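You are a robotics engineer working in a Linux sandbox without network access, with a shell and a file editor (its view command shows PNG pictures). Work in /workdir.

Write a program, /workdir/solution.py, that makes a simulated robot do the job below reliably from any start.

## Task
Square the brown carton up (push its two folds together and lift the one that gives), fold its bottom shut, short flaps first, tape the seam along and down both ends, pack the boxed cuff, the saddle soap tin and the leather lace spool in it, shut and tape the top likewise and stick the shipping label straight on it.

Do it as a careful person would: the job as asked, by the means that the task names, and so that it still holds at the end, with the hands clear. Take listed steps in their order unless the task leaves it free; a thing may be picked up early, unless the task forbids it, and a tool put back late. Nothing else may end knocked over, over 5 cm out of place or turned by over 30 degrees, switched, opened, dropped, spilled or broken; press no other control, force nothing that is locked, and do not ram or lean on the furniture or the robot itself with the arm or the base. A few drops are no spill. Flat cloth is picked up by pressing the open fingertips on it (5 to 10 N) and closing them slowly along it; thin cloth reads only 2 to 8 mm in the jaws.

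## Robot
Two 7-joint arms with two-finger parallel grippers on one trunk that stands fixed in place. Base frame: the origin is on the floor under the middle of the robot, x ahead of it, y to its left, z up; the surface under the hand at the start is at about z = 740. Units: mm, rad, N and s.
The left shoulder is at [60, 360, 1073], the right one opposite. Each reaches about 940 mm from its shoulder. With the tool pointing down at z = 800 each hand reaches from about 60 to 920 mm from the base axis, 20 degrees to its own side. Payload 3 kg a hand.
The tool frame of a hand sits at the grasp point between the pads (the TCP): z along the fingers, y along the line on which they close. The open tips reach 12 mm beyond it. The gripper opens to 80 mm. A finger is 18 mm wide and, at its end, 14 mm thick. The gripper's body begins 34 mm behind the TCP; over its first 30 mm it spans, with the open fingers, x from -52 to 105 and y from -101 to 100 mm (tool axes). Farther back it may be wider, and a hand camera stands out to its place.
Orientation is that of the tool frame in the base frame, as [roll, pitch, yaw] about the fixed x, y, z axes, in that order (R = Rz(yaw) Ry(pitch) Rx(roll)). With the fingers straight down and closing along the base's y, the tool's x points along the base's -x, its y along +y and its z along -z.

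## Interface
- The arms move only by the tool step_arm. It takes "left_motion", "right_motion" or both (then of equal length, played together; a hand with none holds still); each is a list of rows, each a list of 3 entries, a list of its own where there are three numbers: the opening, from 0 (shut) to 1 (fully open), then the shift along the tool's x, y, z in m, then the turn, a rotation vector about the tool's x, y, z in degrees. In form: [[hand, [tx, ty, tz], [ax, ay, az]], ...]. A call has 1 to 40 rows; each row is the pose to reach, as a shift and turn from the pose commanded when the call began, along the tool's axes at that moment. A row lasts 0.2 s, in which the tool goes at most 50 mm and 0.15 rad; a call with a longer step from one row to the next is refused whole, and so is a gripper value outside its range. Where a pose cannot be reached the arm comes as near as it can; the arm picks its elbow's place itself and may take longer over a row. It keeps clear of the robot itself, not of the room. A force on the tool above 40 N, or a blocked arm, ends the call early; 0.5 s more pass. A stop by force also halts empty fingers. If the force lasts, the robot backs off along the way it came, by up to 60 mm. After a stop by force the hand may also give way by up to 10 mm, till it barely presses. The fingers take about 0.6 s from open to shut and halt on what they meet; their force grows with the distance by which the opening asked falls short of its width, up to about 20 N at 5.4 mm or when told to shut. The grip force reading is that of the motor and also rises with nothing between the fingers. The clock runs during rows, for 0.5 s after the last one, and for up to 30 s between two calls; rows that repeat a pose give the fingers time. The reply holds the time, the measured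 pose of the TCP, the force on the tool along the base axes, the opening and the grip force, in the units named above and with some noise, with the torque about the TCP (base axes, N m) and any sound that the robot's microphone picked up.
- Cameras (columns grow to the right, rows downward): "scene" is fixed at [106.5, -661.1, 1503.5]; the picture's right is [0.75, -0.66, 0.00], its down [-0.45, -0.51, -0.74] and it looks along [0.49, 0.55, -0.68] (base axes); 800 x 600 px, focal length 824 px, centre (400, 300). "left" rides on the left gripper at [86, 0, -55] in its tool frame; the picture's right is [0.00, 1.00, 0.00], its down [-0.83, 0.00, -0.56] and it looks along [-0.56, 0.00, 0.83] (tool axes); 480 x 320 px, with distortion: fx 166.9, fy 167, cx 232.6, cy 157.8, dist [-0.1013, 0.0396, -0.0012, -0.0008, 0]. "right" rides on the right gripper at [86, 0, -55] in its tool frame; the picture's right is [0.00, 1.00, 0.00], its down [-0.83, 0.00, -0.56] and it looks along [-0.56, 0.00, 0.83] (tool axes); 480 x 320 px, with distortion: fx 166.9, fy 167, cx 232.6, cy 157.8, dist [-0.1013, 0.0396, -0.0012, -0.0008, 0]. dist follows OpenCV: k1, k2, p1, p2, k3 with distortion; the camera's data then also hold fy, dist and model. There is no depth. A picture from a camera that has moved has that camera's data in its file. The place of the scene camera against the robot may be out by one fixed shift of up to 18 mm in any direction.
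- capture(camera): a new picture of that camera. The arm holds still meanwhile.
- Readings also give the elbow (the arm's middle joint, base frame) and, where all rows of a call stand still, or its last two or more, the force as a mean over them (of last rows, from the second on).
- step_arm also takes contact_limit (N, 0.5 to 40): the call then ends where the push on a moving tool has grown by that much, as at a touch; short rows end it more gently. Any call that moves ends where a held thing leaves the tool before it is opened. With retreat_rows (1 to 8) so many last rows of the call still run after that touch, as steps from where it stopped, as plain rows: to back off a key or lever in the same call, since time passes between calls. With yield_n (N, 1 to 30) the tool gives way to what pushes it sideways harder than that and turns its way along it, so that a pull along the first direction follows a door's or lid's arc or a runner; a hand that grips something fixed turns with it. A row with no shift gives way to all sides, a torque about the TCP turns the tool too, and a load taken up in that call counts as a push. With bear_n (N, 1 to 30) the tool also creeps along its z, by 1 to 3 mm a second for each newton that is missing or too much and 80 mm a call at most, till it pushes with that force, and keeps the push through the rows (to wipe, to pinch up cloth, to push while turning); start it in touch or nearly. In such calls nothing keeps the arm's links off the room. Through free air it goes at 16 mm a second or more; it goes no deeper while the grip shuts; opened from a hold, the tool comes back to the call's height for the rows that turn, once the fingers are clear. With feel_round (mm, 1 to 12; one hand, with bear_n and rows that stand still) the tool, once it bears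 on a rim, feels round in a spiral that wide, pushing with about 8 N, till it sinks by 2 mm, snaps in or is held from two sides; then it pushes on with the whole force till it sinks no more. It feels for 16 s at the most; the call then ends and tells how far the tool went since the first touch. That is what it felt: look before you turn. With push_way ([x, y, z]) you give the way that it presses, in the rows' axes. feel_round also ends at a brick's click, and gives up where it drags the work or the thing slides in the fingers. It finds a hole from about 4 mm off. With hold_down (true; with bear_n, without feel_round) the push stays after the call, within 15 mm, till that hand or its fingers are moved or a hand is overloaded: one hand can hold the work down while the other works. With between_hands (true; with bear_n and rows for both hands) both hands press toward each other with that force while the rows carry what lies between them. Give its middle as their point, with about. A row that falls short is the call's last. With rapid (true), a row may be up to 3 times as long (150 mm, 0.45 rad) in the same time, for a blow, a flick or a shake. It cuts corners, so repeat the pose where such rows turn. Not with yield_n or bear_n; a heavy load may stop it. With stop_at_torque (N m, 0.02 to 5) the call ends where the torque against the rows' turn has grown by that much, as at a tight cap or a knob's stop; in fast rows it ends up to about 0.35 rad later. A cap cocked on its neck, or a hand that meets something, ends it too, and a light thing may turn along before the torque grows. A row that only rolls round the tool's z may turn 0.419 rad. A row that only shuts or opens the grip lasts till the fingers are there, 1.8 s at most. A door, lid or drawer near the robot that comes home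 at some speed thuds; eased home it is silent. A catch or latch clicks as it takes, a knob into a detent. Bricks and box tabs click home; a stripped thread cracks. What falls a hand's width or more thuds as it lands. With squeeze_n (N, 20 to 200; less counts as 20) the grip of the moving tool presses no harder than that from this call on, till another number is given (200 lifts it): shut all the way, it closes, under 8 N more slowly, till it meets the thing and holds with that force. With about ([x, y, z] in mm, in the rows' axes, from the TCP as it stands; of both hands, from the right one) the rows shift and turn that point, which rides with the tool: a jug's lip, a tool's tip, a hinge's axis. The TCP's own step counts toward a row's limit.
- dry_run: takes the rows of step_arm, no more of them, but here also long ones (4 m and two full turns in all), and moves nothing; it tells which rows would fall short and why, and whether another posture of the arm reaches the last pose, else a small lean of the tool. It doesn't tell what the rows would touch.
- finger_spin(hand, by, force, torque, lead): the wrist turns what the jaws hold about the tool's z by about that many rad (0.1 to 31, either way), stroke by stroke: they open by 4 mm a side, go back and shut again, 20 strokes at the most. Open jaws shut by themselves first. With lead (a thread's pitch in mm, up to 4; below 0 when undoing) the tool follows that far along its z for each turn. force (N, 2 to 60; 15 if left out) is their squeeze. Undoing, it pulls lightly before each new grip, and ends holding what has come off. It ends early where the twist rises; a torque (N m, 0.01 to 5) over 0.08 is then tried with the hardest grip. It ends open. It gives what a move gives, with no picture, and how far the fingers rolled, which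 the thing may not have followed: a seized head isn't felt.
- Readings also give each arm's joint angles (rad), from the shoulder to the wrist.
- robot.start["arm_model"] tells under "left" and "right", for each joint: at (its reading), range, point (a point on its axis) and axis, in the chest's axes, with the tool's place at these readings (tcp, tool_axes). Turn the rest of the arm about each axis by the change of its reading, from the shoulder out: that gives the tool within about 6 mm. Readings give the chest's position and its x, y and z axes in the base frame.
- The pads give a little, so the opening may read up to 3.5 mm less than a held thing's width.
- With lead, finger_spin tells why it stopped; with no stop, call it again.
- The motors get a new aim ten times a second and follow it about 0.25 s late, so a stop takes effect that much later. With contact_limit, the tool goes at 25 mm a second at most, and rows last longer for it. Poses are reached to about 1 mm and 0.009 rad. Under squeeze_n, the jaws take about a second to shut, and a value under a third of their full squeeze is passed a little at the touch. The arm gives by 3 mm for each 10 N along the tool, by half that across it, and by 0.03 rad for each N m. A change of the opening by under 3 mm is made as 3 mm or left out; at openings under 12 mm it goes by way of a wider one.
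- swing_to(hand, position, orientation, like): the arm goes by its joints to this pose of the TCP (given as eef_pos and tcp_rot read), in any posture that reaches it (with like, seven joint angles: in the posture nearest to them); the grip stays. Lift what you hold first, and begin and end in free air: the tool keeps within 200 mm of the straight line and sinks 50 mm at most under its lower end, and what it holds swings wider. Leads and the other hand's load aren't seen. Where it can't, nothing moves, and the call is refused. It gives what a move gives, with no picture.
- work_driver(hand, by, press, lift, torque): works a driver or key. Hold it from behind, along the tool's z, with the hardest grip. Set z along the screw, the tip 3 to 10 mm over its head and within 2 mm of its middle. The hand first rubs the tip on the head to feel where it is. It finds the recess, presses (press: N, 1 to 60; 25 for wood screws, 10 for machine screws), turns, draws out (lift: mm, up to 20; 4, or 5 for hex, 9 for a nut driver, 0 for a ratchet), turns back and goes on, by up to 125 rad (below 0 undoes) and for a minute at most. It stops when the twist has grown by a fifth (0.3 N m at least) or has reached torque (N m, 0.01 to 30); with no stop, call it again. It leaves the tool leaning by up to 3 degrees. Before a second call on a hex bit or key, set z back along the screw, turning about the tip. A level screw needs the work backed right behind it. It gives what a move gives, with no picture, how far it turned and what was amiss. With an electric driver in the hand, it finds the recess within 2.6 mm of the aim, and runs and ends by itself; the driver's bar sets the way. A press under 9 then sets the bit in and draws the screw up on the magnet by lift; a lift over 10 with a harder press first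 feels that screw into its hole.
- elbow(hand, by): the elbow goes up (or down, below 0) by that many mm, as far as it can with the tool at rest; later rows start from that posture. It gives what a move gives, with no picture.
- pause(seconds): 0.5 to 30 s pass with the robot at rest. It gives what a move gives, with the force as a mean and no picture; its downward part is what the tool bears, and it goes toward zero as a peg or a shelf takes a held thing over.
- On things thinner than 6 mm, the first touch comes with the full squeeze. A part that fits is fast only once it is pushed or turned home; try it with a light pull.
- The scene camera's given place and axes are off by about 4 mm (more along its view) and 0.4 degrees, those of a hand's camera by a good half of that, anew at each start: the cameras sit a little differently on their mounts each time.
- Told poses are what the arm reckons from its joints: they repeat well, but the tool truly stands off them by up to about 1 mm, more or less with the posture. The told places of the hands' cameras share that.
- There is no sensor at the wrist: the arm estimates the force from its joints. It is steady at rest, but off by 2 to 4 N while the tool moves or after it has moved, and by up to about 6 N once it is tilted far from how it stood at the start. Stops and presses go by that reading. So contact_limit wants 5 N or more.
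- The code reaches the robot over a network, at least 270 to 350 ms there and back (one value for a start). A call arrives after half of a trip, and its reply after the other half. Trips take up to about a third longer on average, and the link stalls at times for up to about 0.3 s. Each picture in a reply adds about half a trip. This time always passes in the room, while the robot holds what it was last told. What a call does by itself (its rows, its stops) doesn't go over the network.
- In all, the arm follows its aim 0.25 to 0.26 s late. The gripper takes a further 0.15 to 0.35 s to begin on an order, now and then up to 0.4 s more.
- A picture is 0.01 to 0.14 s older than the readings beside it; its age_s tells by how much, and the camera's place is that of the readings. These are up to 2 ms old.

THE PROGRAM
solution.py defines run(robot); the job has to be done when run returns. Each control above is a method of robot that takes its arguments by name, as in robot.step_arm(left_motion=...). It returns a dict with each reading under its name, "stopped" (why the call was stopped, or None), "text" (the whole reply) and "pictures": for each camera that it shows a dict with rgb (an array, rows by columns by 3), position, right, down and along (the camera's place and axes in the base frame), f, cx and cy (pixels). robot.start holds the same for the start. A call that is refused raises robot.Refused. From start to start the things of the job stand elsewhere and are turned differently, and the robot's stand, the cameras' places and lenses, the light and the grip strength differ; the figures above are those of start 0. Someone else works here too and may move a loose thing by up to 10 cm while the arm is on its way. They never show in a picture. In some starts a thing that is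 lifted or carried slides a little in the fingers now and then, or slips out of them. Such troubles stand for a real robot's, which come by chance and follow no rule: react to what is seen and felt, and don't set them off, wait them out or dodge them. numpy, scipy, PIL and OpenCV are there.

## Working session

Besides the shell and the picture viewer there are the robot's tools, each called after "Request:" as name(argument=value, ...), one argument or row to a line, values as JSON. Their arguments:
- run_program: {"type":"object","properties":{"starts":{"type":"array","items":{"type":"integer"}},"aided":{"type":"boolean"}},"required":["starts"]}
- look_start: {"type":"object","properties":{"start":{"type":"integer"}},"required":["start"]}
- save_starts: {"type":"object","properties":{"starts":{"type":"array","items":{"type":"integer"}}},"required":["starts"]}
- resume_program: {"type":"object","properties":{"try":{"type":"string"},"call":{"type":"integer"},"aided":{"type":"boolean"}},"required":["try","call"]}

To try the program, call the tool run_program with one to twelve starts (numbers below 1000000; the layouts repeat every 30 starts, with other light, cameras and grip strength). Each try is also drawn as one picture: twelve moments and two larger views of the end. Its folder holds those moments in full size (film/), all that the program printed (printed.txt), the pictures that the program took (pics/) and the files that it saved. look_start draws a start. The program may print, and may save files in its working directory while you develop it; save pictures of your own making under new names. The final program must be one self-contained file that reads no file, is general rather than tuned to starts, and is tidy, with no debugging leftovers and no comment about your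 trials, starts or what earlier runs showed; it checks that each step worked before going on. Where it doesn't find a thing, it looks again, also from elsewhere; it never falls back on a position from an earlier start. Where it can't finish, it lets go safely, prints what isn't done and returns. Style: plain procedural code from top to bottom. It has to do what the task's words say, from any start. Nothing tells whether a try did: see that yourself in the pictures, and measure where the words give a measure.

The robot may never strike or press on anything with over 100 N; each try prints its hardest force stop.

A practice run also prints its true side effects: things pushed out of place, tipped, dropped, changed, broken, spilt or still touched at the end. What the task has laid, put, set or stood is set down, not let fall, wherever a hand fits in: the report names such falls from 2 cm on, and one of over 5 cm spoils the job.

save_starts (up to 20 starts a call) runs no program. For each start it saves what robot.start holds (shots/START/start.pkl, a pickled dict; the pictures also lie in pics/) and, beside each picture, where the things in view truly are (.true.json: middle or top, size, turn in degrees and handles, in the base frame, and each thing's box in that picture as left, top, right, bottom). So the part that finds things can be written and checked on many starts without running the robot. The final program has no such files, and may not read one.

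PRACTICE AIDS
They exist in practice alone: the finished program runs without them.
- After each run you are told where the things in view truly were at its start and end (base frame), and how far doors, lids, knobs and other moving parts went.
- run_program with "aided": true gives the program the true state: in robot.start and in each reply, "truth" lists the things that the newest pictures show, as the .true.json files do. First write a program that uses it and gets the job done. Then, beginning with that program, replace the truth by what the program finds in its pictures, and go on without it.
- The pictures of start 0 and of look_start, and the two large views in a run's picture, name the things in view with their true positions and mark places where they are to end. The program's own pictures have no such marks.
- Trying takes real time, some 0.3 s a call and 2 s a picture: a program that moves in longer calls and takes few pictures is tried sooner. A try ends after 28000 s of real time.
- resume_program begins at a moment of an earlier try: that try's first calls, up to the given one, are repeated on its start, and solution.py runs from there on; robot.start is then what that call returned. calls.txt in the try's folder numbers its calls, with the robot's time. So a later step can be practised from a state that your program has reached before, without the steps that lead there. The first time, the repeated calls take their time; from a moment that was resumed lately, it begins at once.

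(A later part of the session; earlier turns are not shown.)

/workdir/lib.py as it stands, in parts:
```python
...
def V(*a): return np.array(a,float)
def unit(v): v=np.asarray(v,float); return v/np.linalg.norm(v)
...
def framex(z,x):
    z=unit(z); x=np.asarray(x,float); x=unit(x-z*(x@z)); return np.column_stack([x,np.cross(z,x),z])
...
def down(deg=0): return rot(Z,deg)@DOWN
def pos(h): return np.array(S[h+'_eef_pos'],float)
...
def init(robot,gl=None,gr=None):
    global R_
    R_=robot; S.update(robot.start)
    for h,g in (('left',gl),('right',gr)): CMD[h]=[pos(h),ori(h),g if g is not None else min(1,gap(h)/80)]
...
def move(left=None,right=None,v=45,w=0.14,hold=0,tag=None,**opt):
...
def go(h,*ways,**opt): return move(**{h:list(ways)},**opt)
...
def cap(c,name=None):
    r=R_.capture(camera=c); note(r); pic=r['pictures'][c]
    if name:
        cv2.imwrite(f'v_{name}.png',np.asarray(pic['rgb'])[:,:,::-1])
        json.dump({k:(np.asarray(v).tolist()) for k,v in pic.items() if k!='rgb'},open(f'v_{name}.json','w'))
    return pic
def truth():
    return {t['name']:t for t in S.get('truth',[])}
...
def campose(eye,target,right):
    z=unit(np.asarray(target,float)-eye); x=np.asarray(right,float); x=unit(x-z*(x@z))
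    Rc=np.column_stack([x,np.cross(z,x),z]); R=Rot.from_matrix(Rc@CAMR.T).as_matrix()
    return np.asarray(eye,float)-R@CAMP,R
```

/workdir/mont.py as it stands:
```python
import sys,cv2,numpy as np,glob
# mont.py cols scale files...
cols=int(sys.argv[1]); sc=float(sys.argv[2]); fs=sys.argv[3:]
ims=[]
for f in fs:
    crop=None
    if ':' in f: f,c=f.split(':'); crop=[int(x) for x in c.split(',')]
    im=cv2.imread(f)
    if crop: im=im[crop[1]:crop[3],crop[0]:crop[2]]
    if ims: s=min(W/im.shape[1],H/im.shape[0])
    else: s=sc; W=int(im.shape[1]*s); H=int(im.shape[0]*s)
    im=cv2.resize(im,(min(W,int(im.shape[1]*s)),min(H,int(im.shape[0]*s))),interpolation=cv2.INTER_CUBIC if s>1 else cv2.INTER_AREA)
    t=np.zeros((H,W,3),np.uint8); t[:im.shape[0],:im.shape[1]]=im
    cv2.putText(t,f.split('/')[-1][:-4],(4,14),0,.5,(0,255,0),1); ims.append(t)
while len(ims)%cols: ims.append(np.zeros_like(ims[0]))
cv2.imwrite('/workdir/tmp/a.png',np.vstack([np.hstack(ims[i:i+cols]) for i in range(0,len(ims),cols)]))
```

View /workdir/tmp/a.png

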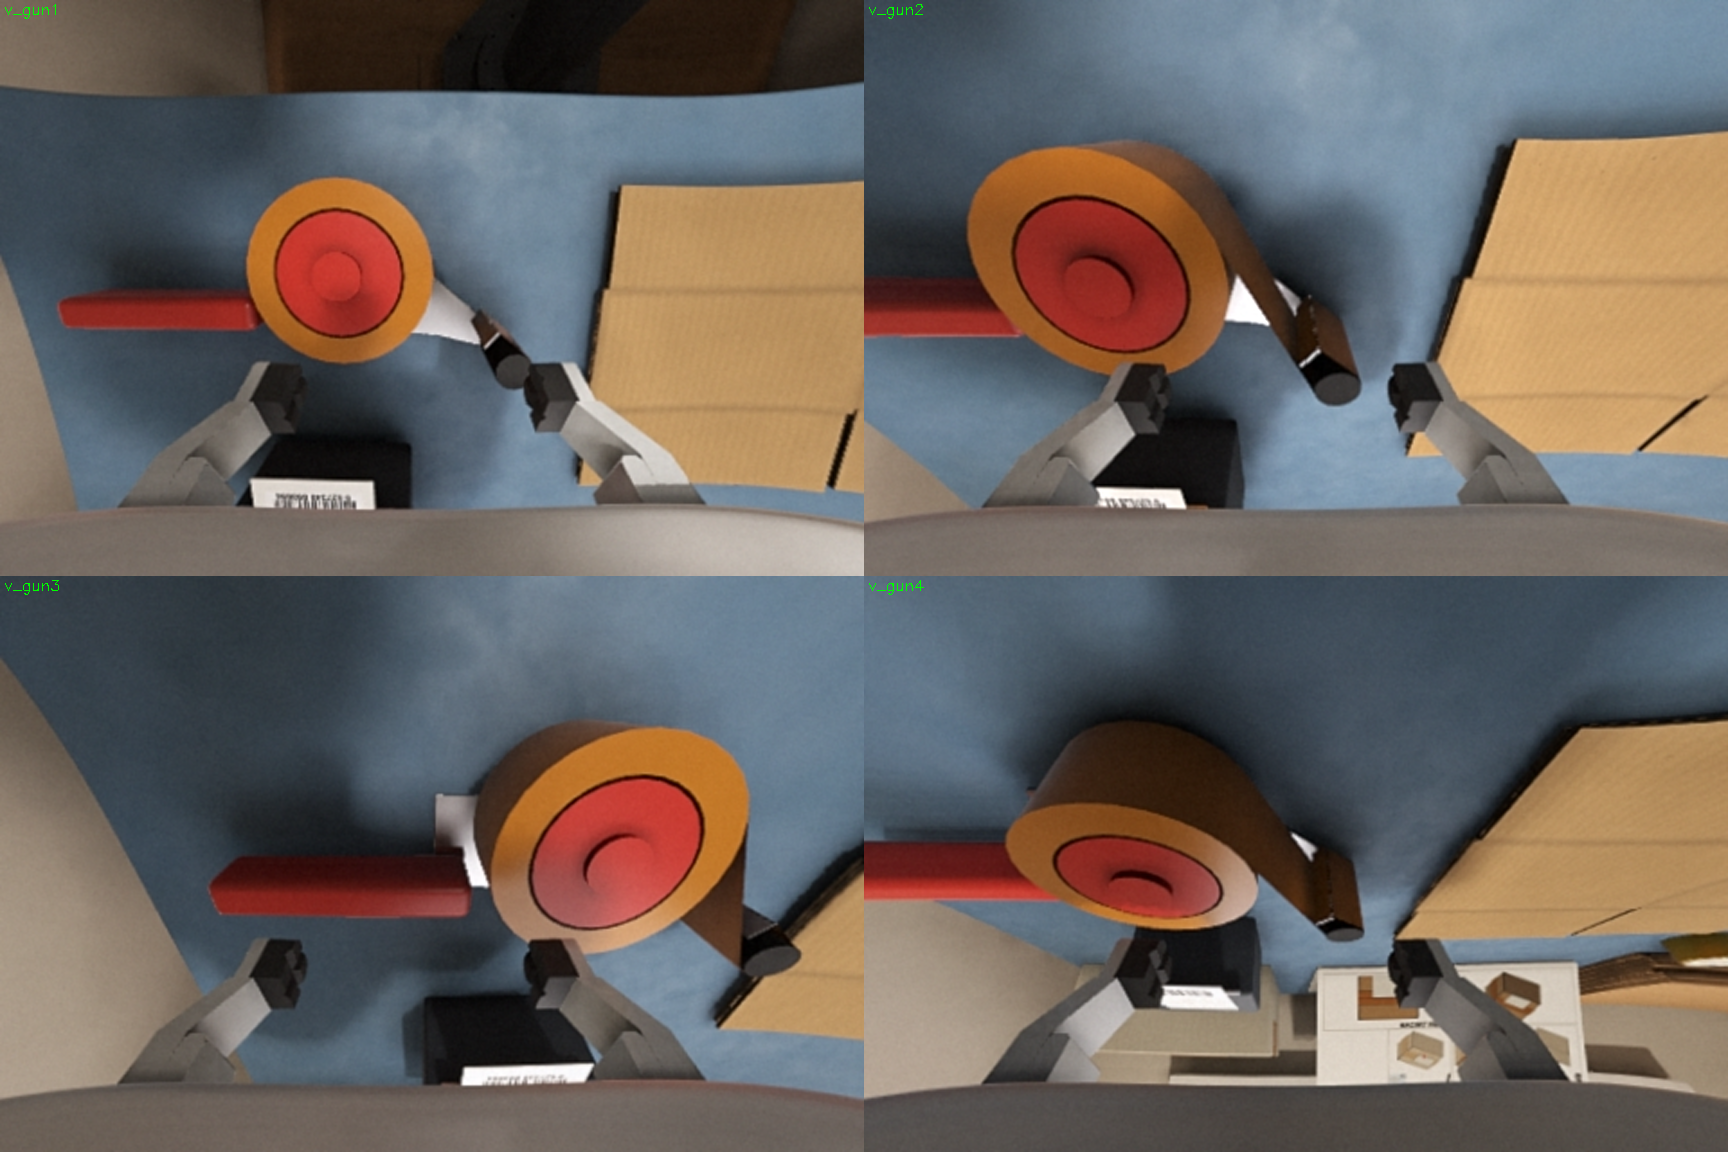

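```bash
cd /workdir && cat > solution.py <<'E'
import sys; sys.path.insert(0,'/workdir')
from lib import *
def run(robot):
    init(robot)
    go('right',campose(V(480,-240,950),V(480,-240,760),Y),tag='a')
    go('right',campose(V(478,-245,865),V(478,-245,760),Y),tag='a'); cap('right','g1')
    go('right',campose(V(478,-205,865),V(478,-245,760),Y),tag='a'); cap('right','g2')
    go('right',campose(V(478,-245,930),V(478,-245,760),Y),tag='a')
    go('right',campose(V(478,-245,930),V(478,-245,760),X),tag='a')
    go('right',campose(V(478,-170,850),V(478,-245,780),X),tag='a'); cap('right','g3')
    go('right',campose(V(478,-245,930),V(478,-245,760),X),tag='a')
    go('right',campose(V(540,-230,890),V(478,-245,770),X),tag='a'); cap('right','g4')
    go('right',campose(V(478,-245,930),V(478,-245,760),X),tag='a')
    go('right',campose(V(450,-350,1000),V(450,-350,760),Y),tag='a'); cap('right','g5')
    go('right',campose(V(457,-475,900),V(457,-475,760),Y),tag='a'); cap('right','g6')
    go('right',(V(500,-300,1000),down()))
    go('right',campose(V(660,-15,900),V(830,-15,870),Y),tag='a'); cap('right','l1')
    go('right',campose(V(700,90,900),V(830,90,880),Y),tag='a'); cap('right','l2')
    go('right',campose(V(700,-120,900),V(830,-120,880),Y),tag='a'); cap('right','l3')
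E
cat > last.sh <<'E'
ls -d /workdir/runs/* | sort | tail -1
E
```

```text
(no output)
```

Request:
run_program(
  starts=[26],
)

```text
start 26: the program ran to its end; ended at 36 s after 24 calls; force stops 2, the hardest at 40 N; side effects: none; picture: runs/004_start26/film.png
truly, at the start (base frame, mm): brown carton middle [500.0, 95.0, 742.0], turned -90.0 degrees; boxed cuff middle [588.0, 428.0, 758.0], turned -116.0 degrees; brown carton inside top [455.0, 95.0, 818.0], turned -90.0 degrees; saddle soap tin middle [660.0, 239.0, 753.0], turned -30.0 degrees; leather lace spool middle [465.0, 386.0, 758.0], turned 152.0 degrees; shipping label middle [610.0, -365.0, 815.0], turned -90.0 degrees; brown carton back wall middle [500.0, -55.0, 751.0], turned to 178.0 degrees (shut 90.0, open 0.0); brown carton back bottom flap middle [411.0, -55.0, 751.0], turned to 0.0 degrees (shut 90.0, open 0.0); brown carton back top flap middle [589.0, -55.0, 751.0], turned to 0.0 degrees (shut 90.0, open 0.0); red tape gun middle [440.0, -381.0, 769.0], turned 90.0 degrees; brown carton front bottom flap middle [411.0, 95.0, 742.0], turned to 0.0 degrees (shut 90.0, open 0.0); brown carton front top flap middle [589.0, 95.0, 742.0], turned to 0.0 degrees (shut 90.0, open 0.0); brown carton left wall middle [500.0, 125.0, 748.0], turned to 2.0 degrees (shut 90.0, open 0.0); label feeder middle [636.0, -365.0, 777.0], turned -90.0 degrees; brown carton left bottom flap middle [415.0, 125.0, 748.0], turned to 0.0 degrees (shut 90.0, open 0.0); brown carton left top flap middle [585.0, 125.0, 748.0], turned to 0.0 degrees (shut 90.0, open 0.0)
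truly, at the end (base frame, mm): brown carton middle [500.0, 95.0, 742.0], turned -90.0 degrees; boxed cuff middle [588.0, 428.0, 758.0], turned -116.0 degrees; brown carton inside top [455.0, 95.0, 818.0], turned -90.0 degrees; saddle soap tin middle [660.0, 239.0, 753.0], turned -30.0 degrees; leather lace spool middle [465.0, 386.0, 758.0], turned 152.0 degrees; shipping label middle [610.0, -365.0, 815.0], turned -90.0 degrees; carton leaflet middle [869.0, -15.0, 873.0], turned -90.0 degrees; brown carton back top flap middle [589.0, -55.0, 751.0], turned to 0.0 degrees (shut 90.0, open 0.0); label feeder middle [636.0, -365.0, 777.0], turned -90.0 degrees; taped parcel middle [870.0, -440.0, 800.0], turned -87.0 degrees; brown carton back wall middle [500.0, -55.0, 751.0], turned to 178.0 degrees (shut 90.0, open 0.0); brown carton front top flap middle [589.0, 95.0, 742.0], turned to 0.0 degrees (shut 90.0, open 0.0); brown carton left wall middle [500.0, 125.0, 748.0], turned to 2.0 degrees (shut 90.0, open 0.0); brown carton left bottom flap middle [415.0, 125.0, 748.0], turned to 0.0 degrees (shut 90.0, open 0.0); brown carton left top flap middle [585.0, 125.0, 748.0], turned to 0.0 degrees (shut 90.0, open 0.0); brown carton front bottom flap middle [411.0, 95.0, 742.0], turned to 0.0 degrees (shut 90.0, open 0.0)
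truly, parts that move: brown carton back wall turns from 90 (shut) to 0 (open) degrees: 178 at the start, 178 to 178 on the way, 178 at the end; brown carton back bottom flap turns from 90 (shut) to 0 (open) degrees: 0 at the start, 0 to 0 on the way, 0 at the end; brown carton back top flap turns from 90 (shut) to 0 (open) degrees: 0 at the start, 0 to 0 on the way, 0 at the end; brown carton front bottom flap turns from 90 (shut) to 0 (open) degrees: 0 at the start, 0 to 0 on the way, 0 at the end; brown carton front top flap turns from 90 (shut) to 0 (open) degrees: 0 at the start, 0 to 0 on the way, 0 at the end; brown carton left wall turns from 90 (shut) to 0 (open) degrees: 2 at the start, 2 to 2 on the way, 2 at the end; brown carton left bottom flap turns from 90 (shut) to 0 (open) degrees: 0 at the start, 0 to 0 on the way, 0 at the end; brown carton left top flap turns from 90 (shut) to 0 (open) degrees: 0 at the start, 0 to 0 on the way, 0 at the end
[2] a R p=[519.9, -240.2, 856.6] e=[-0.6, -0.2, 0.3] a=0.2 F=[-0.6, 1.6, -0.4] g=80.0 
[3] a R p=[518.4, -243.1, 793.3] e=[0.0, 0.0, 0.0] a=0.0 F=[-4.0, 1.8, 3.5] g=80.0  STOP:stopped in row 2 (right hand): the force on the tool passed its limit at 40 N (the readings are from after the stop); the commanded pose is now the measured one
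[5] a R p=[519.7, -238.7, 777.9] e=[1.2, -0.3, 0.5] a=0.3 F=[0.5, 0.6, 0.9] g=80.0 
[7] a R p=[519.6, -245.2, 836.6] e=[1.1, -0.2, 0.3] a=0.3 F=[-0.2, 0.4, 0.1] g=80.0 
[11] a R p=[478.8, -286.3, 836.7] e=[0.8, -0.8, 0.4] a=0.5 F=[-0.5, 1.5, 0.4] g=80.0 
[13] a R p=[478.6, -267.0, 815.9] e=[0.6, -0.9, 0.2] a=0.4 F=[0.5, 1.1, 0.0] g=80.0 
[16] a R p=[479.3, -285.7, 836.5] e=[1.3, -0.2, 0.2] a=0.4 F=[-0.9, 3.1, 0.2] g=80.0 
[17] a R p=[491.6, -281.9, 821.6] e=[0.0, 0.0, 0.0] a=0.0 F=[-1.0, 2.8, 4.3] g=80.0  STOP:stopped in row 4 (right hand): the force on the tool passed its limit at 40 N (the readings are from after the stop); the commanded pose is now the measured one
[20] a R p=[477.7, -285.7, 836.2] e=[-0.3, -0.2, -0.1] a=0.3 F=[-0.4, 3.2, 0.8] g=80.0 
[23] a R p=[490.1, -350.7, 906.1] e=[-0.4, -0.7, -0.2] a=0.5 F=[0.1, 1.6, -0.4] g=80.0 
[25] a R p=[497.1, -475.5, 805.8] e=[-0.4, -0.5, -0.5] a=0.6 F=[-0.9, 2.8, 0.1] g=80.0 
[31] a R p=[759.0, -14.8, 925.0] e=[-0.3, 0.2, 1.4] a=0.2 F=[0.1, 5.8, 1.5] g=80.0 
[33] a R p=[798.7, 88.8, 927.6] e=[-0.1, -1.2, 1.8] a=0.5 F=[2.0, 2.7, 0.3] g=80.0 
[36] a R p=[798.8, -121.7, 926.6] e=[0.0, -1.7, 0.8] a=0.2 F=[-0.1, 2.7, 1.5] g=80.0
```

```bash
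cd /workdir && D=$(bash last.sh); python3 mont.py 3 1.35 $D/v_g?.png $D/v_l?.png
```

```text
(no output)
```

View /workdir/tmp/a.png

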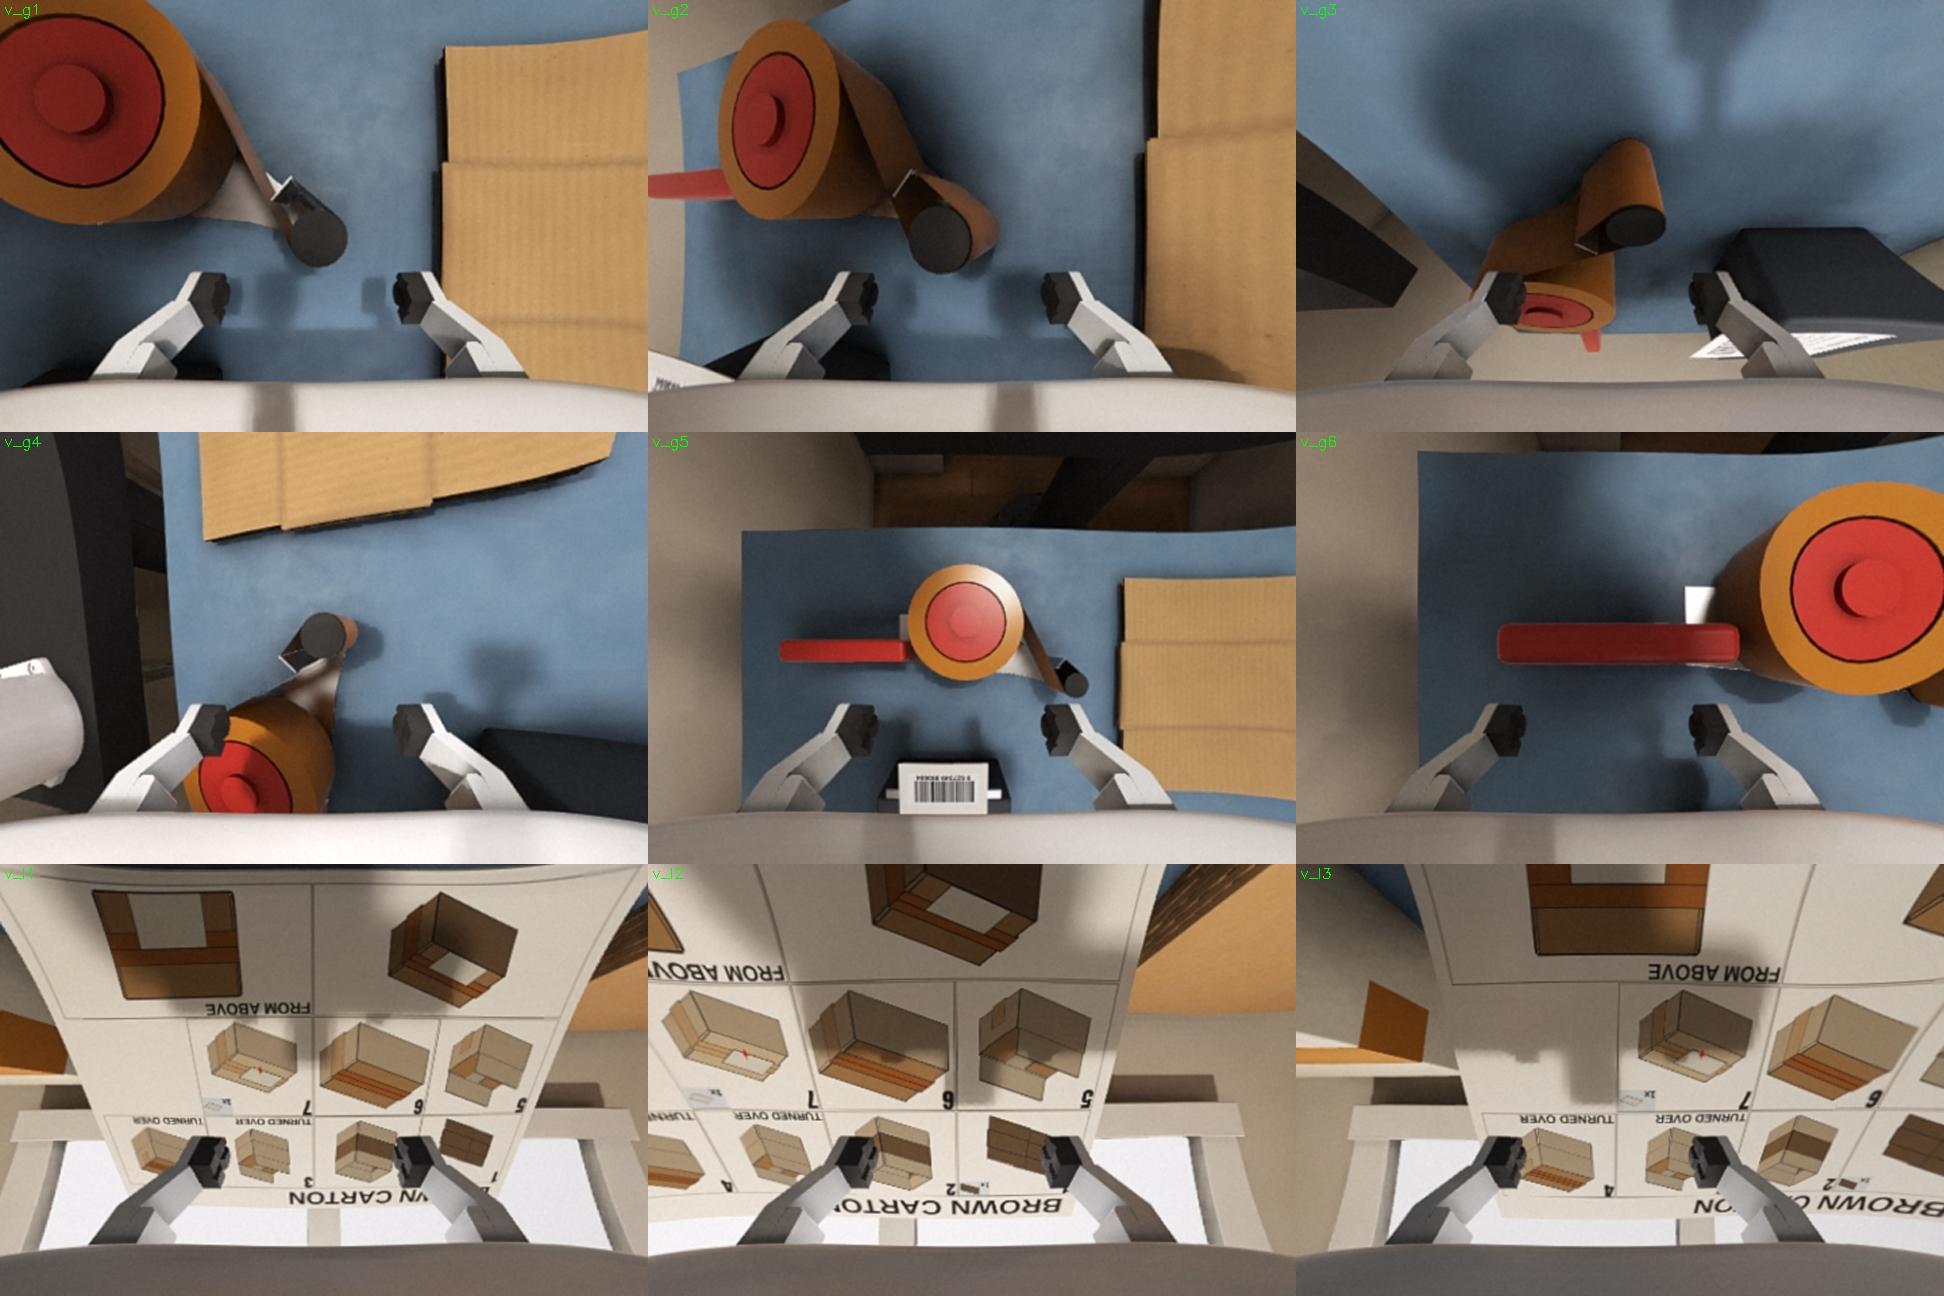

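```bash
cd /workdir && cat > viz.py <<'E'
import numpy as np,cv2,json
def load(f):
    if f.endswith('.png'): f=f[:-4]
    p=json.load(open(f+'.json')); p['rgb']=cv2.imread(f+'.png')[:,:,::-1].copy(); return p
def project(pic,P):
    d=np.asarray(P,float)-np.array(pic['position'])
    z=d@np.array(pic['along']); zz=np.where(z>1,z,1); x=d@np.array(pic['right'])/zz; y=d@np.array(pic['down'])/zz
    r2=x*x+y*y; bad=(z<=1)|(r2>4.5)
    if pic.get('dist') is not None:
        k1,k2,p1,p2,k3=pic['dist']; k=1+r2*(k1+r2*(k2+r2*k3))
        x,y=x*k+2*p1*x*y+p2*(r2+2*x*x),y*k+p1*(r2+2*y*y)+2*p2*x*y
    uv=np.stack([pic['cx']+pic['f']*x,pic['cy']+pic.get('fy',pic['f'])*y],-1)
    uv[bad]=-1000
    return uv
def ray(pic,u,v):
    K=np.array([[pic['f'],0,pic['cx']],[0,pic.get('fy',pic['f']),pic['cy']],[0,0,1]])
    x,y=cv2.undistortPointsIter(np.array([[[u,v]]],float),K,np.array(pic.get('dist',[0]*5),float),None,None,(3,50,1e-9))[0,0]
    d=x*np.array(pic['right'])+y*np.array(pic['down'])+np.array(pic['along']); return d/np.linalg.norm(d)
def hit(pic,u,v,z):
    d=ray(pic,u,v); p=np.array(pic['position']); return p+d*(z-p[2])/d[2]
def plane(pic,o,a,b,ra,rb,s,step=10):
    A,B=np.meshgrid(np.arange(ra[0],ra[1],1/s),np.arange(rb[0],rb[1],1/s))
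    P=np.array(o,float)+A[...,None]*np.array(a,float)+B[...,None]*np.array(b,float)
    uv=project(pic,P).astype(np.float32)
    im=cv2.remap(pic['rgb'],uv[...,0],uv[...,1],cv2.INTER_CUBIC)[:,:,::-1].copy()
    if step:
        for t in np.arange(np.ceil(ra[0]/step)*step,ra[1],step):
            for w in np.arange(np.ceil(rb[0]/step)*step,rb[1],step): cv2.circle(im,(int((t-ra[0])*s),int((w-rb[0])*s)),1,(0,255,255),-1)
            cv2.putText(im,str(int(t)),(int((t-ra[0])*s)-8,10),0,.35,(0,255,0),1)
        for w in np.arange(np.ceil(rb[0]/step)*step,rb[1],step): cv2.putText(im,str(int(w)),(0,int((w-rb[0])*s)+3),0,.35,(0,255,0),1)
    return im
E
python3 -c "
from viz import *
D='runs/004_start26/'
a=[]
for n in ['g1','g2','g4']:
    p=load(D+'v_'+n); p['rgb']=(255*(p['rgb']/255)**.6).astype(np.uint8)
    a.append(plane(p,(0,0,795),(0,1,0),(1,0,0),(-290,-210),(440,520),6))
b=[plane(load(D+'v_g5'),(0,0,795),(0,1,0),(1,0,0),(-560,-200),(360,520),2,20),plane(load(D+'v_g6'),(0,0,785),(0,1,0),(1,0,0),(-560,-200),(360,520),2,20)]
cv2.imwrite('tmp/a.png',np.vstack([np.hstack(a),np.hstack(b)]))
"
```

```text
(no output)
```

View /workdir/tmp/a.png

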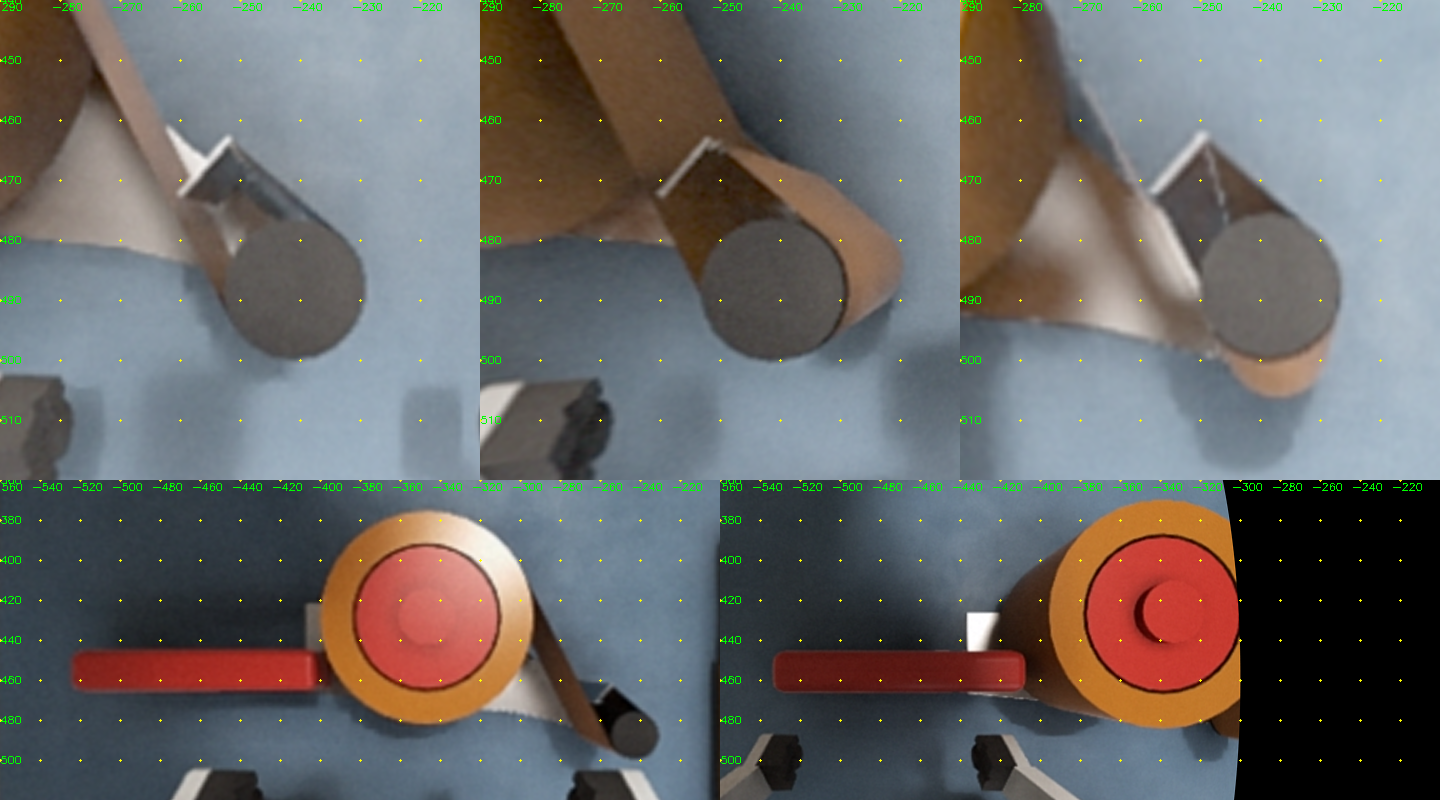

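```bash
cd /workdir && cat >> lib.py <<'E'
def carton(tag=''):
    T=truth(); s=tag+' '
    if 'brown carton' in T: t=T['brown carton']; s+=f"c={t['centre']} yaw={t['yaw']} tilt={t['tilt']} "
    for n,t in sorted(T.items()):
        if 'now' in t: s+=''.join(w[0] for w in n.split()[2:]).replace('f','F',0)+f"={t['now']:.0f} "
    print(s)
E
cat > solution.py <<'E'
import sys; sys.path.insert(0,'/workdir')
from lib import *
def run(robot):
    init(robot)
    C=V(500,20,740); u=-Y
    RL=framex(unit(-Z+u*0.6),-u) ; RR=framex(unit(-Z-u*0.3),u)
    move(left=[(C-u*200+Z*120,RL,0)],right=[(C+u*200+Z*120,RR,0)],tag='over')
    move(left=[(C-u*205+Z*25)],right=[(C+u*205+Z*25)],tag='low')
    go('left',C-u*205-Z*5,contact_limit=6,tag='tl'); pl=pos('left')
    go('right',C+u*205-Z*5,contact_limit=6,tag='tr'); pr=pos('right')
    move(left=[pl+Z*2],right=[pr+Z*2],tag='up')
    cap('scene','a')
    move(left=[pl+Z*2+u*10],tag='l')
    move(right=[pr+Z*2-u*30],contact_limit=10,tag='push'); carton()
    cap('scene','b');cap('left','bl');cap('right','br'); carton()
    p0=pos('right')
    for a in (5,10,20,30,45,60,75,90):
        go('right',p0-u*(150*(1-np.cos(np.radians(a)))+2)+Z*150*np.sin(np.radians(a)),v=8,tag=str(a)); cap('scene','c%d'%a); carton()
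    go('right',pos('right')+u*40,v=8); cap('scene','d'); carton()
E
```

```text
(no output)
```

Request:
run_program(
  starts=[26],
  aided=true,
)

```text
start 26: the program ran to its end; ended at 36 s after 29 calls; force stops 0; side effects: none; picture: runs/005_start26/film.png
truly, at the start (base frame, mm): brown carton middle [500.0, 95.0, 742.0], turned -90.0 degrees; boxed cuff middle [588.0, 428.0, 758.0], turned -116.0 degrees; brown carton inside top [455.0, 95.0, 818.0], turned -90.0 degrees; saddle soap tin middle [660.0, 239.0, 753.0], turned -30.0 degrees; leather lace spool middle [465.0, 386.0, 758.0], turned 152.0 degrees; shipping label middle [610.0, -365.0, 815.0], turned -90.0 degrees; brown carton back wall middle [500.0, -55.0, 751.0], turned to 178.0 degrees (shut 90.0, open 0.0); brown carton back bottom flap middle [411.0, -55.0, 751.0], turned to 0.0 degrees (shut 90.0, open 0.0); brown carton back top flap middle [589.0, -55.0, 751.0], turned to 0.0 degrees (shut 90.0, open 0.0); red tape gun middle [440.0, -381.0, 769.0], turned 90.0 degrees; brown carton front bottom flap middle [411.0, 95.0, 742.0], turned to 0.0 degrees (shut 90.0, open 0.0); brown carton front top flap middle [589.0, 95.0, 742.0], turned to 0.0 degrees (shut 90.0, open 0.0); brown carton left wall middle [500.0, 125.0, 748.0], turned to 2.0 degrees (shut 90.0, open 0.0); label feeder middle [636.0, -365.0, 777.0], turned -90.0 degrees; brown carton left bottom flap middle [415.0, 125.0, 748.0], turned to 0.0 degrees (shut 90.0, open 0.0); brown carton left top flap middle [585.0, 125.0, 748.0], turned to 0.0 degrees (shut 90.0, open 0.0)
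truly, at the end (base frame, mm): brown carton middle [503.0, 92.0, 742.0], turned -90.0 degrees; boxed cuff middle [588.0, 428.0, 758.0], turned -116.0 degrees; saddle soap tin middle [660.0, 239.0, 753.0], turned -30.0 degrees; leather lace spool middle [465.0, 386.0, 758.0], turned 152.0 degrees; shipping label middle [610.0, -365.0, 815.0], turned -90.0 degrees; brown carton back wall middle [503.0, -8.0, 857.0], turned to 132.1 degrees (shut 90.0, open 0.0); brown carton left wall middle [503.0, 149.0, 801.0], turned to 48.0 degrees (shut 90.0, open 0.0); brown carton back bottom flap middle [414.0, -8.0, 857.0], turned to 0.0 degrees (shut 90.0, open 0.0); brown carton right wall middle [503.0, -64.0, 798.0], turned to 48.0 degrees (shut 90.0, open 0.0); brown carton back top flap middle [592.0, -8.0, 857.0], turned to 0.0 degrees (shut 90.0, open 0.0); brown carton left bottom flap middle [418.0, 149.0, 801.0], turned to 0.0 degrees (shut 90.0, open 0.0); brown carton left top flap middle [588.0, 148.0, 801.0], turned to 0.0 degrees (shut 90.0, open 0.0); brown carton right bottom flap middle [418.0, -64.0, 798.0], turned to -0.0 degrees (shut 90.0, open 0.0); brown carton right top flap middle [588.0, -64.0, 798.0], turned to -0.0 degrees (shut 90.0, open 0.0); brown carton front bottom flap middle [414.0, 92.0, 742.0], turned to 0.1 degrees (shut 90.0, open 0.0); brown carton front top flap middle [592.0, 92.0, 742.0], turned to 0.1 degrees (shut 90.0, open 0.0)
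truly, parts that move: brown carton back wall turns from 90 (shut) to 0 (open) degrees: 178 at the start, 72.7 to 178 on the way, 132.1 at the end; brown carton back bottom flap turns from 90 (shut) to 0 (open) degrees: 0 at the start, 0 to 0 on the way, 0 at the end; brown carton back top flap turns from 90 (shut) to 0 (open) degrees: 0 at the start, 0 to 0 on the way, 0 at the end; brown carton front bottom flap turns from 90 (shut) to 0 (open) degrees: 0 at the start, 0 to 0.1 on the way, 0.1 at the end; brown carton front top flap turns from 90 (shut) to 0 (open) degrees: 0 at the start, 0 to 0.1 on the way, 0.1 at the end; brown carton left wall turns from 90 (shut) to 0 (open) degrees: 2 at the start, 2 to 107.3 on the way, 48 at the end; brown carton left bottom flap turns from 90 (shut) to 0 (open) degrees: 0 at the start, 0 to 0 on the way, 0 at the end; brown carton left top flap turns from 90 (shut) to 0 (open) degrees: 0 at the start, 0 to 0 on the way, 0 at the end
 now lies on the row's line, as far along as the tool got
[8] tr R p=[500.0, -185.0, 754.5] e=[0.0, 0.0, 0.0] a=0.0 F=[-0.4, 1.9, 1.2] g=0.0  STOP:stopped in row 1 (right hand): the force on the tool changed by as much as was asked; the commanded pose now lies on the row's line, as far along as the tool got
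[9] up L p=[500.2, 224.7, 756.9] e=[0.9, -0.3, 0.3] a=0.0 F=[1.1, -0.4, -2.6] g=0.0 R p=[500.1, -185.1, 756.4] e=[0.1, -0.1, -0.1] a=0.1 F=[-0.5, 1.8, 0.5] g=0.0 
[11] l L p=[500.1, 215.0, 756.5] e=[0.8, 0.0, -0.1] a=0.0 F=[0.4, 2.5, -2.5] g=0.0 
[13] push R p=[500.2, -158.2, 756.5] e=[0.2, -3.2, 0.0] a=0.3 F=[-0.1, -4.8, 1.6] g=0.0 
 c=[501.0, 108.0, 742.0] yaw=-90.0 tilt=0 bbf=0 btf=0 bw=178 fbf=0 ftf=0 lbf=0 ltf=0 lw=2 
 c=[501.0, 108.0, 742.0] yaw=-90.0 tilt=0 bbf=0 btf=0 bw=178 fbf=0 ftf=0 lbf=0 ltf=0 lw=2 rtf=-0 rw=2 
[16] 5 R p=[500.3, -157.4, 768.8] e=[0.1, -1.8, -0.8] a=0.2 F=[-1.1, -2.0, -0.2] g=0.0 
 c=[501.0, 109.0, 745.0] yaw=-90.0 tilt=2 bbf=0 btf=0 bw=178 fbf=0 ftf=0 lbf=0 ltf=0 lw=2 rtf=-0 rw=2 
[18] 10 R p=[501.0, -156.4, 782.7] e=[0.8, -2.5, 0.2] a=0.2 F=[-0.7, -5.5, 1.0] g=0.0 
 c=[501.0, 109.0, 749.0] yaw=-90.0 tilt=4 bbf=0 btf=0 bw=178 fbf=0 ftf=0 lbf=0 ltf=0 lw=2 rtf=-0 rw=2 
[20] 20 R p=[501.3, -151.4, 808.1] e=[1.1, -4.2, 0.3] a=0.4 F=[-1.1, -8.8, 1.8] g=0.0 
 c=[501.0, 111.0, 756.0] yaw=-90.0 tilt=8 bbf=0 btf=0 bw=178 fbf=0 ftf=0 lbf=0 ltf=0 lw=2 rtf=-0 rw=2 
[23] 30 R p=[501.8, -142.6, 832.2] e=[1.6, -6.5, 0.7] a=0.6 F=[-1.9, -15.1, 3.9] g=0.0 
 c=[502.0, 116.0, 763.0] yaw=-90.0 tilt=12 bbf=0 btf=0 bw=178 fbf=0 ftf=0 lbf=0 ltf=0 lw=2 rtf=-0 rw=2 
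[25] 45 R p=[500.4, -115.5, 862.1] e=[0.2, -3.2, -0.5] a=0.3 F=[-1.9, -5.0, 0.9] g=0.0 
 c=[502.0, 115.0, 748.0] yaw=-90.0 tilt=3 bbf=0 bw=143 fbf=0 ftf=0 lbf=0 ltf=0 lw=37 rbf=-0 rtf=-0 rw=37 
[28] 60 R p=[499.8, -84.1, 886.7] e=[-0.4, -2.9, 0.3] a=0.3 F=[-0.7, -4.3, 0.9] g=0.0 
 c=[503.0, 110.0, 744.0] yaw=-90.0 tilt=2 bbf=0 btf=0 bw=123 fbf=0 ftf=0 lbf=0 ltf=0 lw=57 rbf=-0 rtf=-0 rw=57 
[30] 75 R p=[499.9, -44.9, 901.7] e=[-0.3, 0.1, 0.3] a=0.1 F=[-1.5, -0.4, 1.7] g=0.0 
 c=[503.0, 95.0, 742.0] yaw=-90.0 tilt=0 bbf=0 btf=0 bw=99 fbf=0 ftf=0 lbf=0 ltf=0 lw=81 rbf=-0 rtf=-0 rw=81 
[33] 90 R p=[500.4, -7.2, 905.9] e=[0.2, -1.0, -0.6] a=0.2 F=[-1.2, -1.3, 0.8] g=0.0 
 c=[503.0, 62.0, 748.0] yaw=-90.0 tilt=1 bbf=0 btf=0 bw=73 fbf=0 ftf=0 lbf=0 ltf=0 lw=107 rbf=-0 rtf=-0 rw=107 
 c=[503.0, 92.0, 742.0] yaw=-90.0 tilt=0 bbf=0 btf=0 bw=132 fbf=0 ftf=0 lbf=0 ltf=0 lw=48 rbf=-0 rtf=-0 rw=48
```

View /workdir/runs/005_start26/film.png

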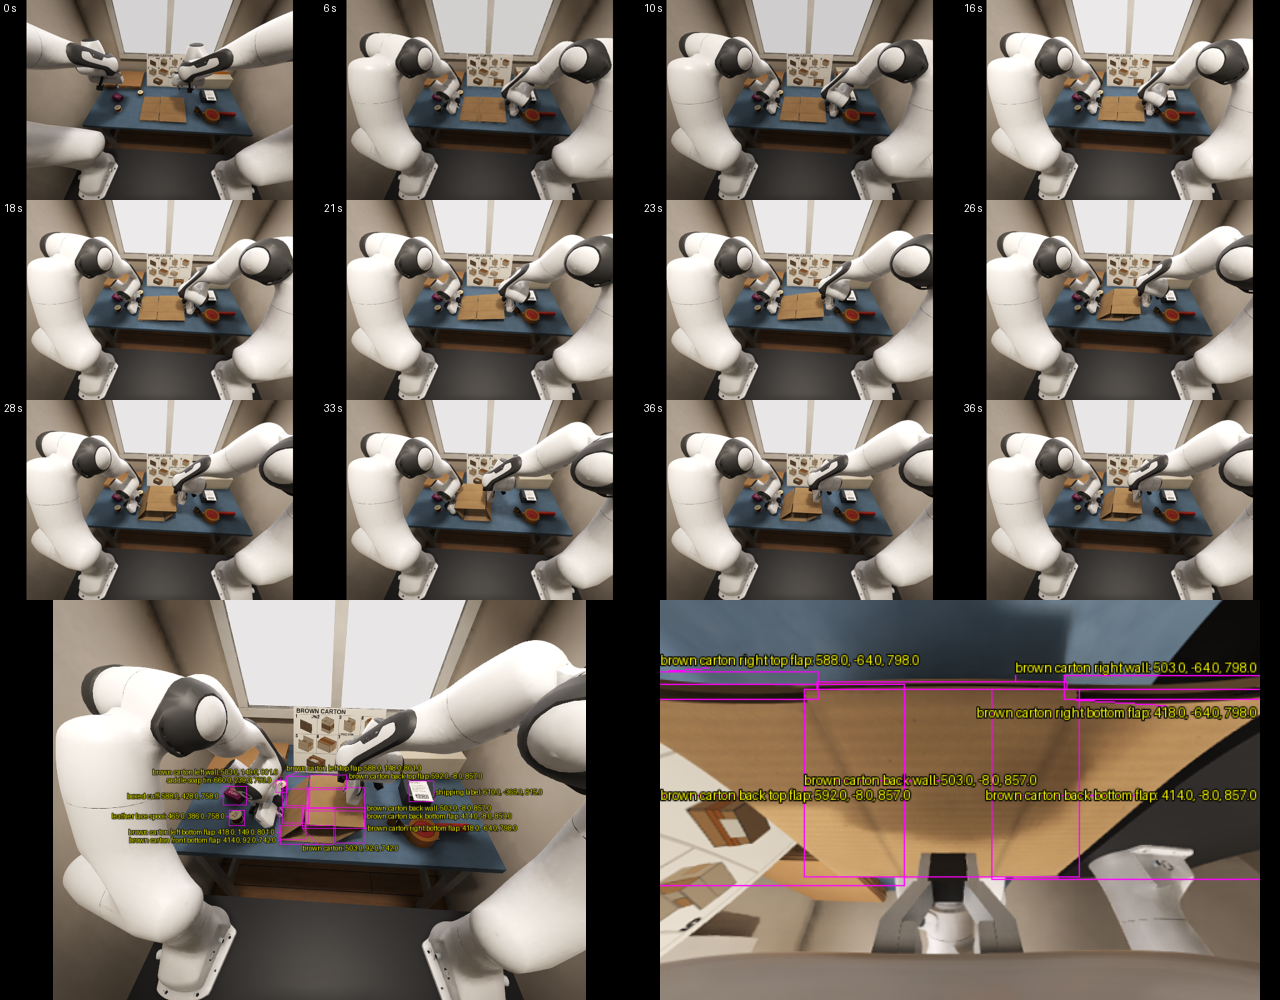

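```bash
cd /workdir && D=$(bash last.sh); head -c 1200 $D/printed.txt; head -c 1500 $D/calls.txt; python3 -c "
import cv2,glob
for f in sorted(glob.glob('$D/film/*'))[:2]: print(cv2.imread(f).shape)
print(cv2.imread('$D/film.png').shape)"
```

```text
[3] over L p=[500.2, 220.0, 860.1] e=[0.2, 0.0, 0.1] a=0.2 F=[0.7, 0.0, -2.3] g=0.0 R p=[500.7, -179.6, 860.3] e=[0.7, 0.4, 0.3] a=0.2 F=[-2.2, 1.9, 1.7] g=0.0 
[5] low L p=[499.6, 225.6, 764.9] e=[-0.4, 0.6, -0.1] a=0.2 F=[1.2, 0.8, -2.2] g=0.0 R p=[500.0, -185.1, 766.1] e=[0.0, -0.1, 1.1] a=0.1 F=[-1.2, 2.3, 2.0] g=0.0 
[6] tl L p=[499.3, 225.0, 754.6] e=[0.0, 0.0, 0.0] a=0.0 F=[0.3, 1.3, 0.5] g=0.0  STOP:stopped in row 1 (left hand): the force on the tool changed by as much as was asked; the commanded pose now lies on the row's line, as far along as the tool got
[8] tr R p=[500.0, -185.0, 754.5] e=[0.0, 0.0, 0.0] a=0.0 F=[-0.4, 1.9, 1.2] g=0.0  STOP:stopped in row 1 (right hand): the force on the tool changed by as much as was asked; the commanded pose now lies on the row's line, as far along as the tool got
[9] up L p=[500.2, 224.7, 756.9] e=[0.9, -0.3, 0.3] a=0.0 F=[1.1, -0.4, -2.6] g=0.0 R p=[500.1, -185.1, 756.4] e=[0.1, -0.1, -0.1] a=0.1 F=[-0.5, 1.8, 0.5] g=0.0 
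[11] l L p=[500.1, 215.0, 756.5] e=[0.8, 0.0, -0.1] a=0.0 F=[0.4, 2.5, -2.5] g=0.0 
[13] push R p=[500.2, -158.2, 756.5] e=[0.2, -3.2, 0.0] a=0.3 F=[-0.1, -4.8, 1.6] g=0.0 
 c=[501.0, 108.0, 742.0] yaw=-90.0 tilt=01 3.2 s step_arm
2 4.7 s step_arm
3 6.4 s step_arm
4 8.2 s step_arm
5 9.2 s step_arm
6 9.7 s capture
7 11.0 s step_arm
8 13.0 s step_arm
9 13.4 s capture
10 14.1 s capture
11 14.6 s capture
12 16.1 s step_arm
13 16.5 s capture
14 17.9 s step_arm
15 18.3 s capture
16 20.3 s step_arm
17 20.7 s capture
18 22.6 s step_arm
19 23.1 s capture
20 25.2 s step_arm
21 25.7 s capture
22 27.8 s step_arm
23 28.1 s capture
24 30.2 s step_arm
25 30.6 s capture
26 32.7 s step_arm
27 33.0 s capture
28 35.4 s step_arm
29 35.8 s capture
(400, 640, 3)
(400, 640, 3)
(1000, 1280, 3)
```

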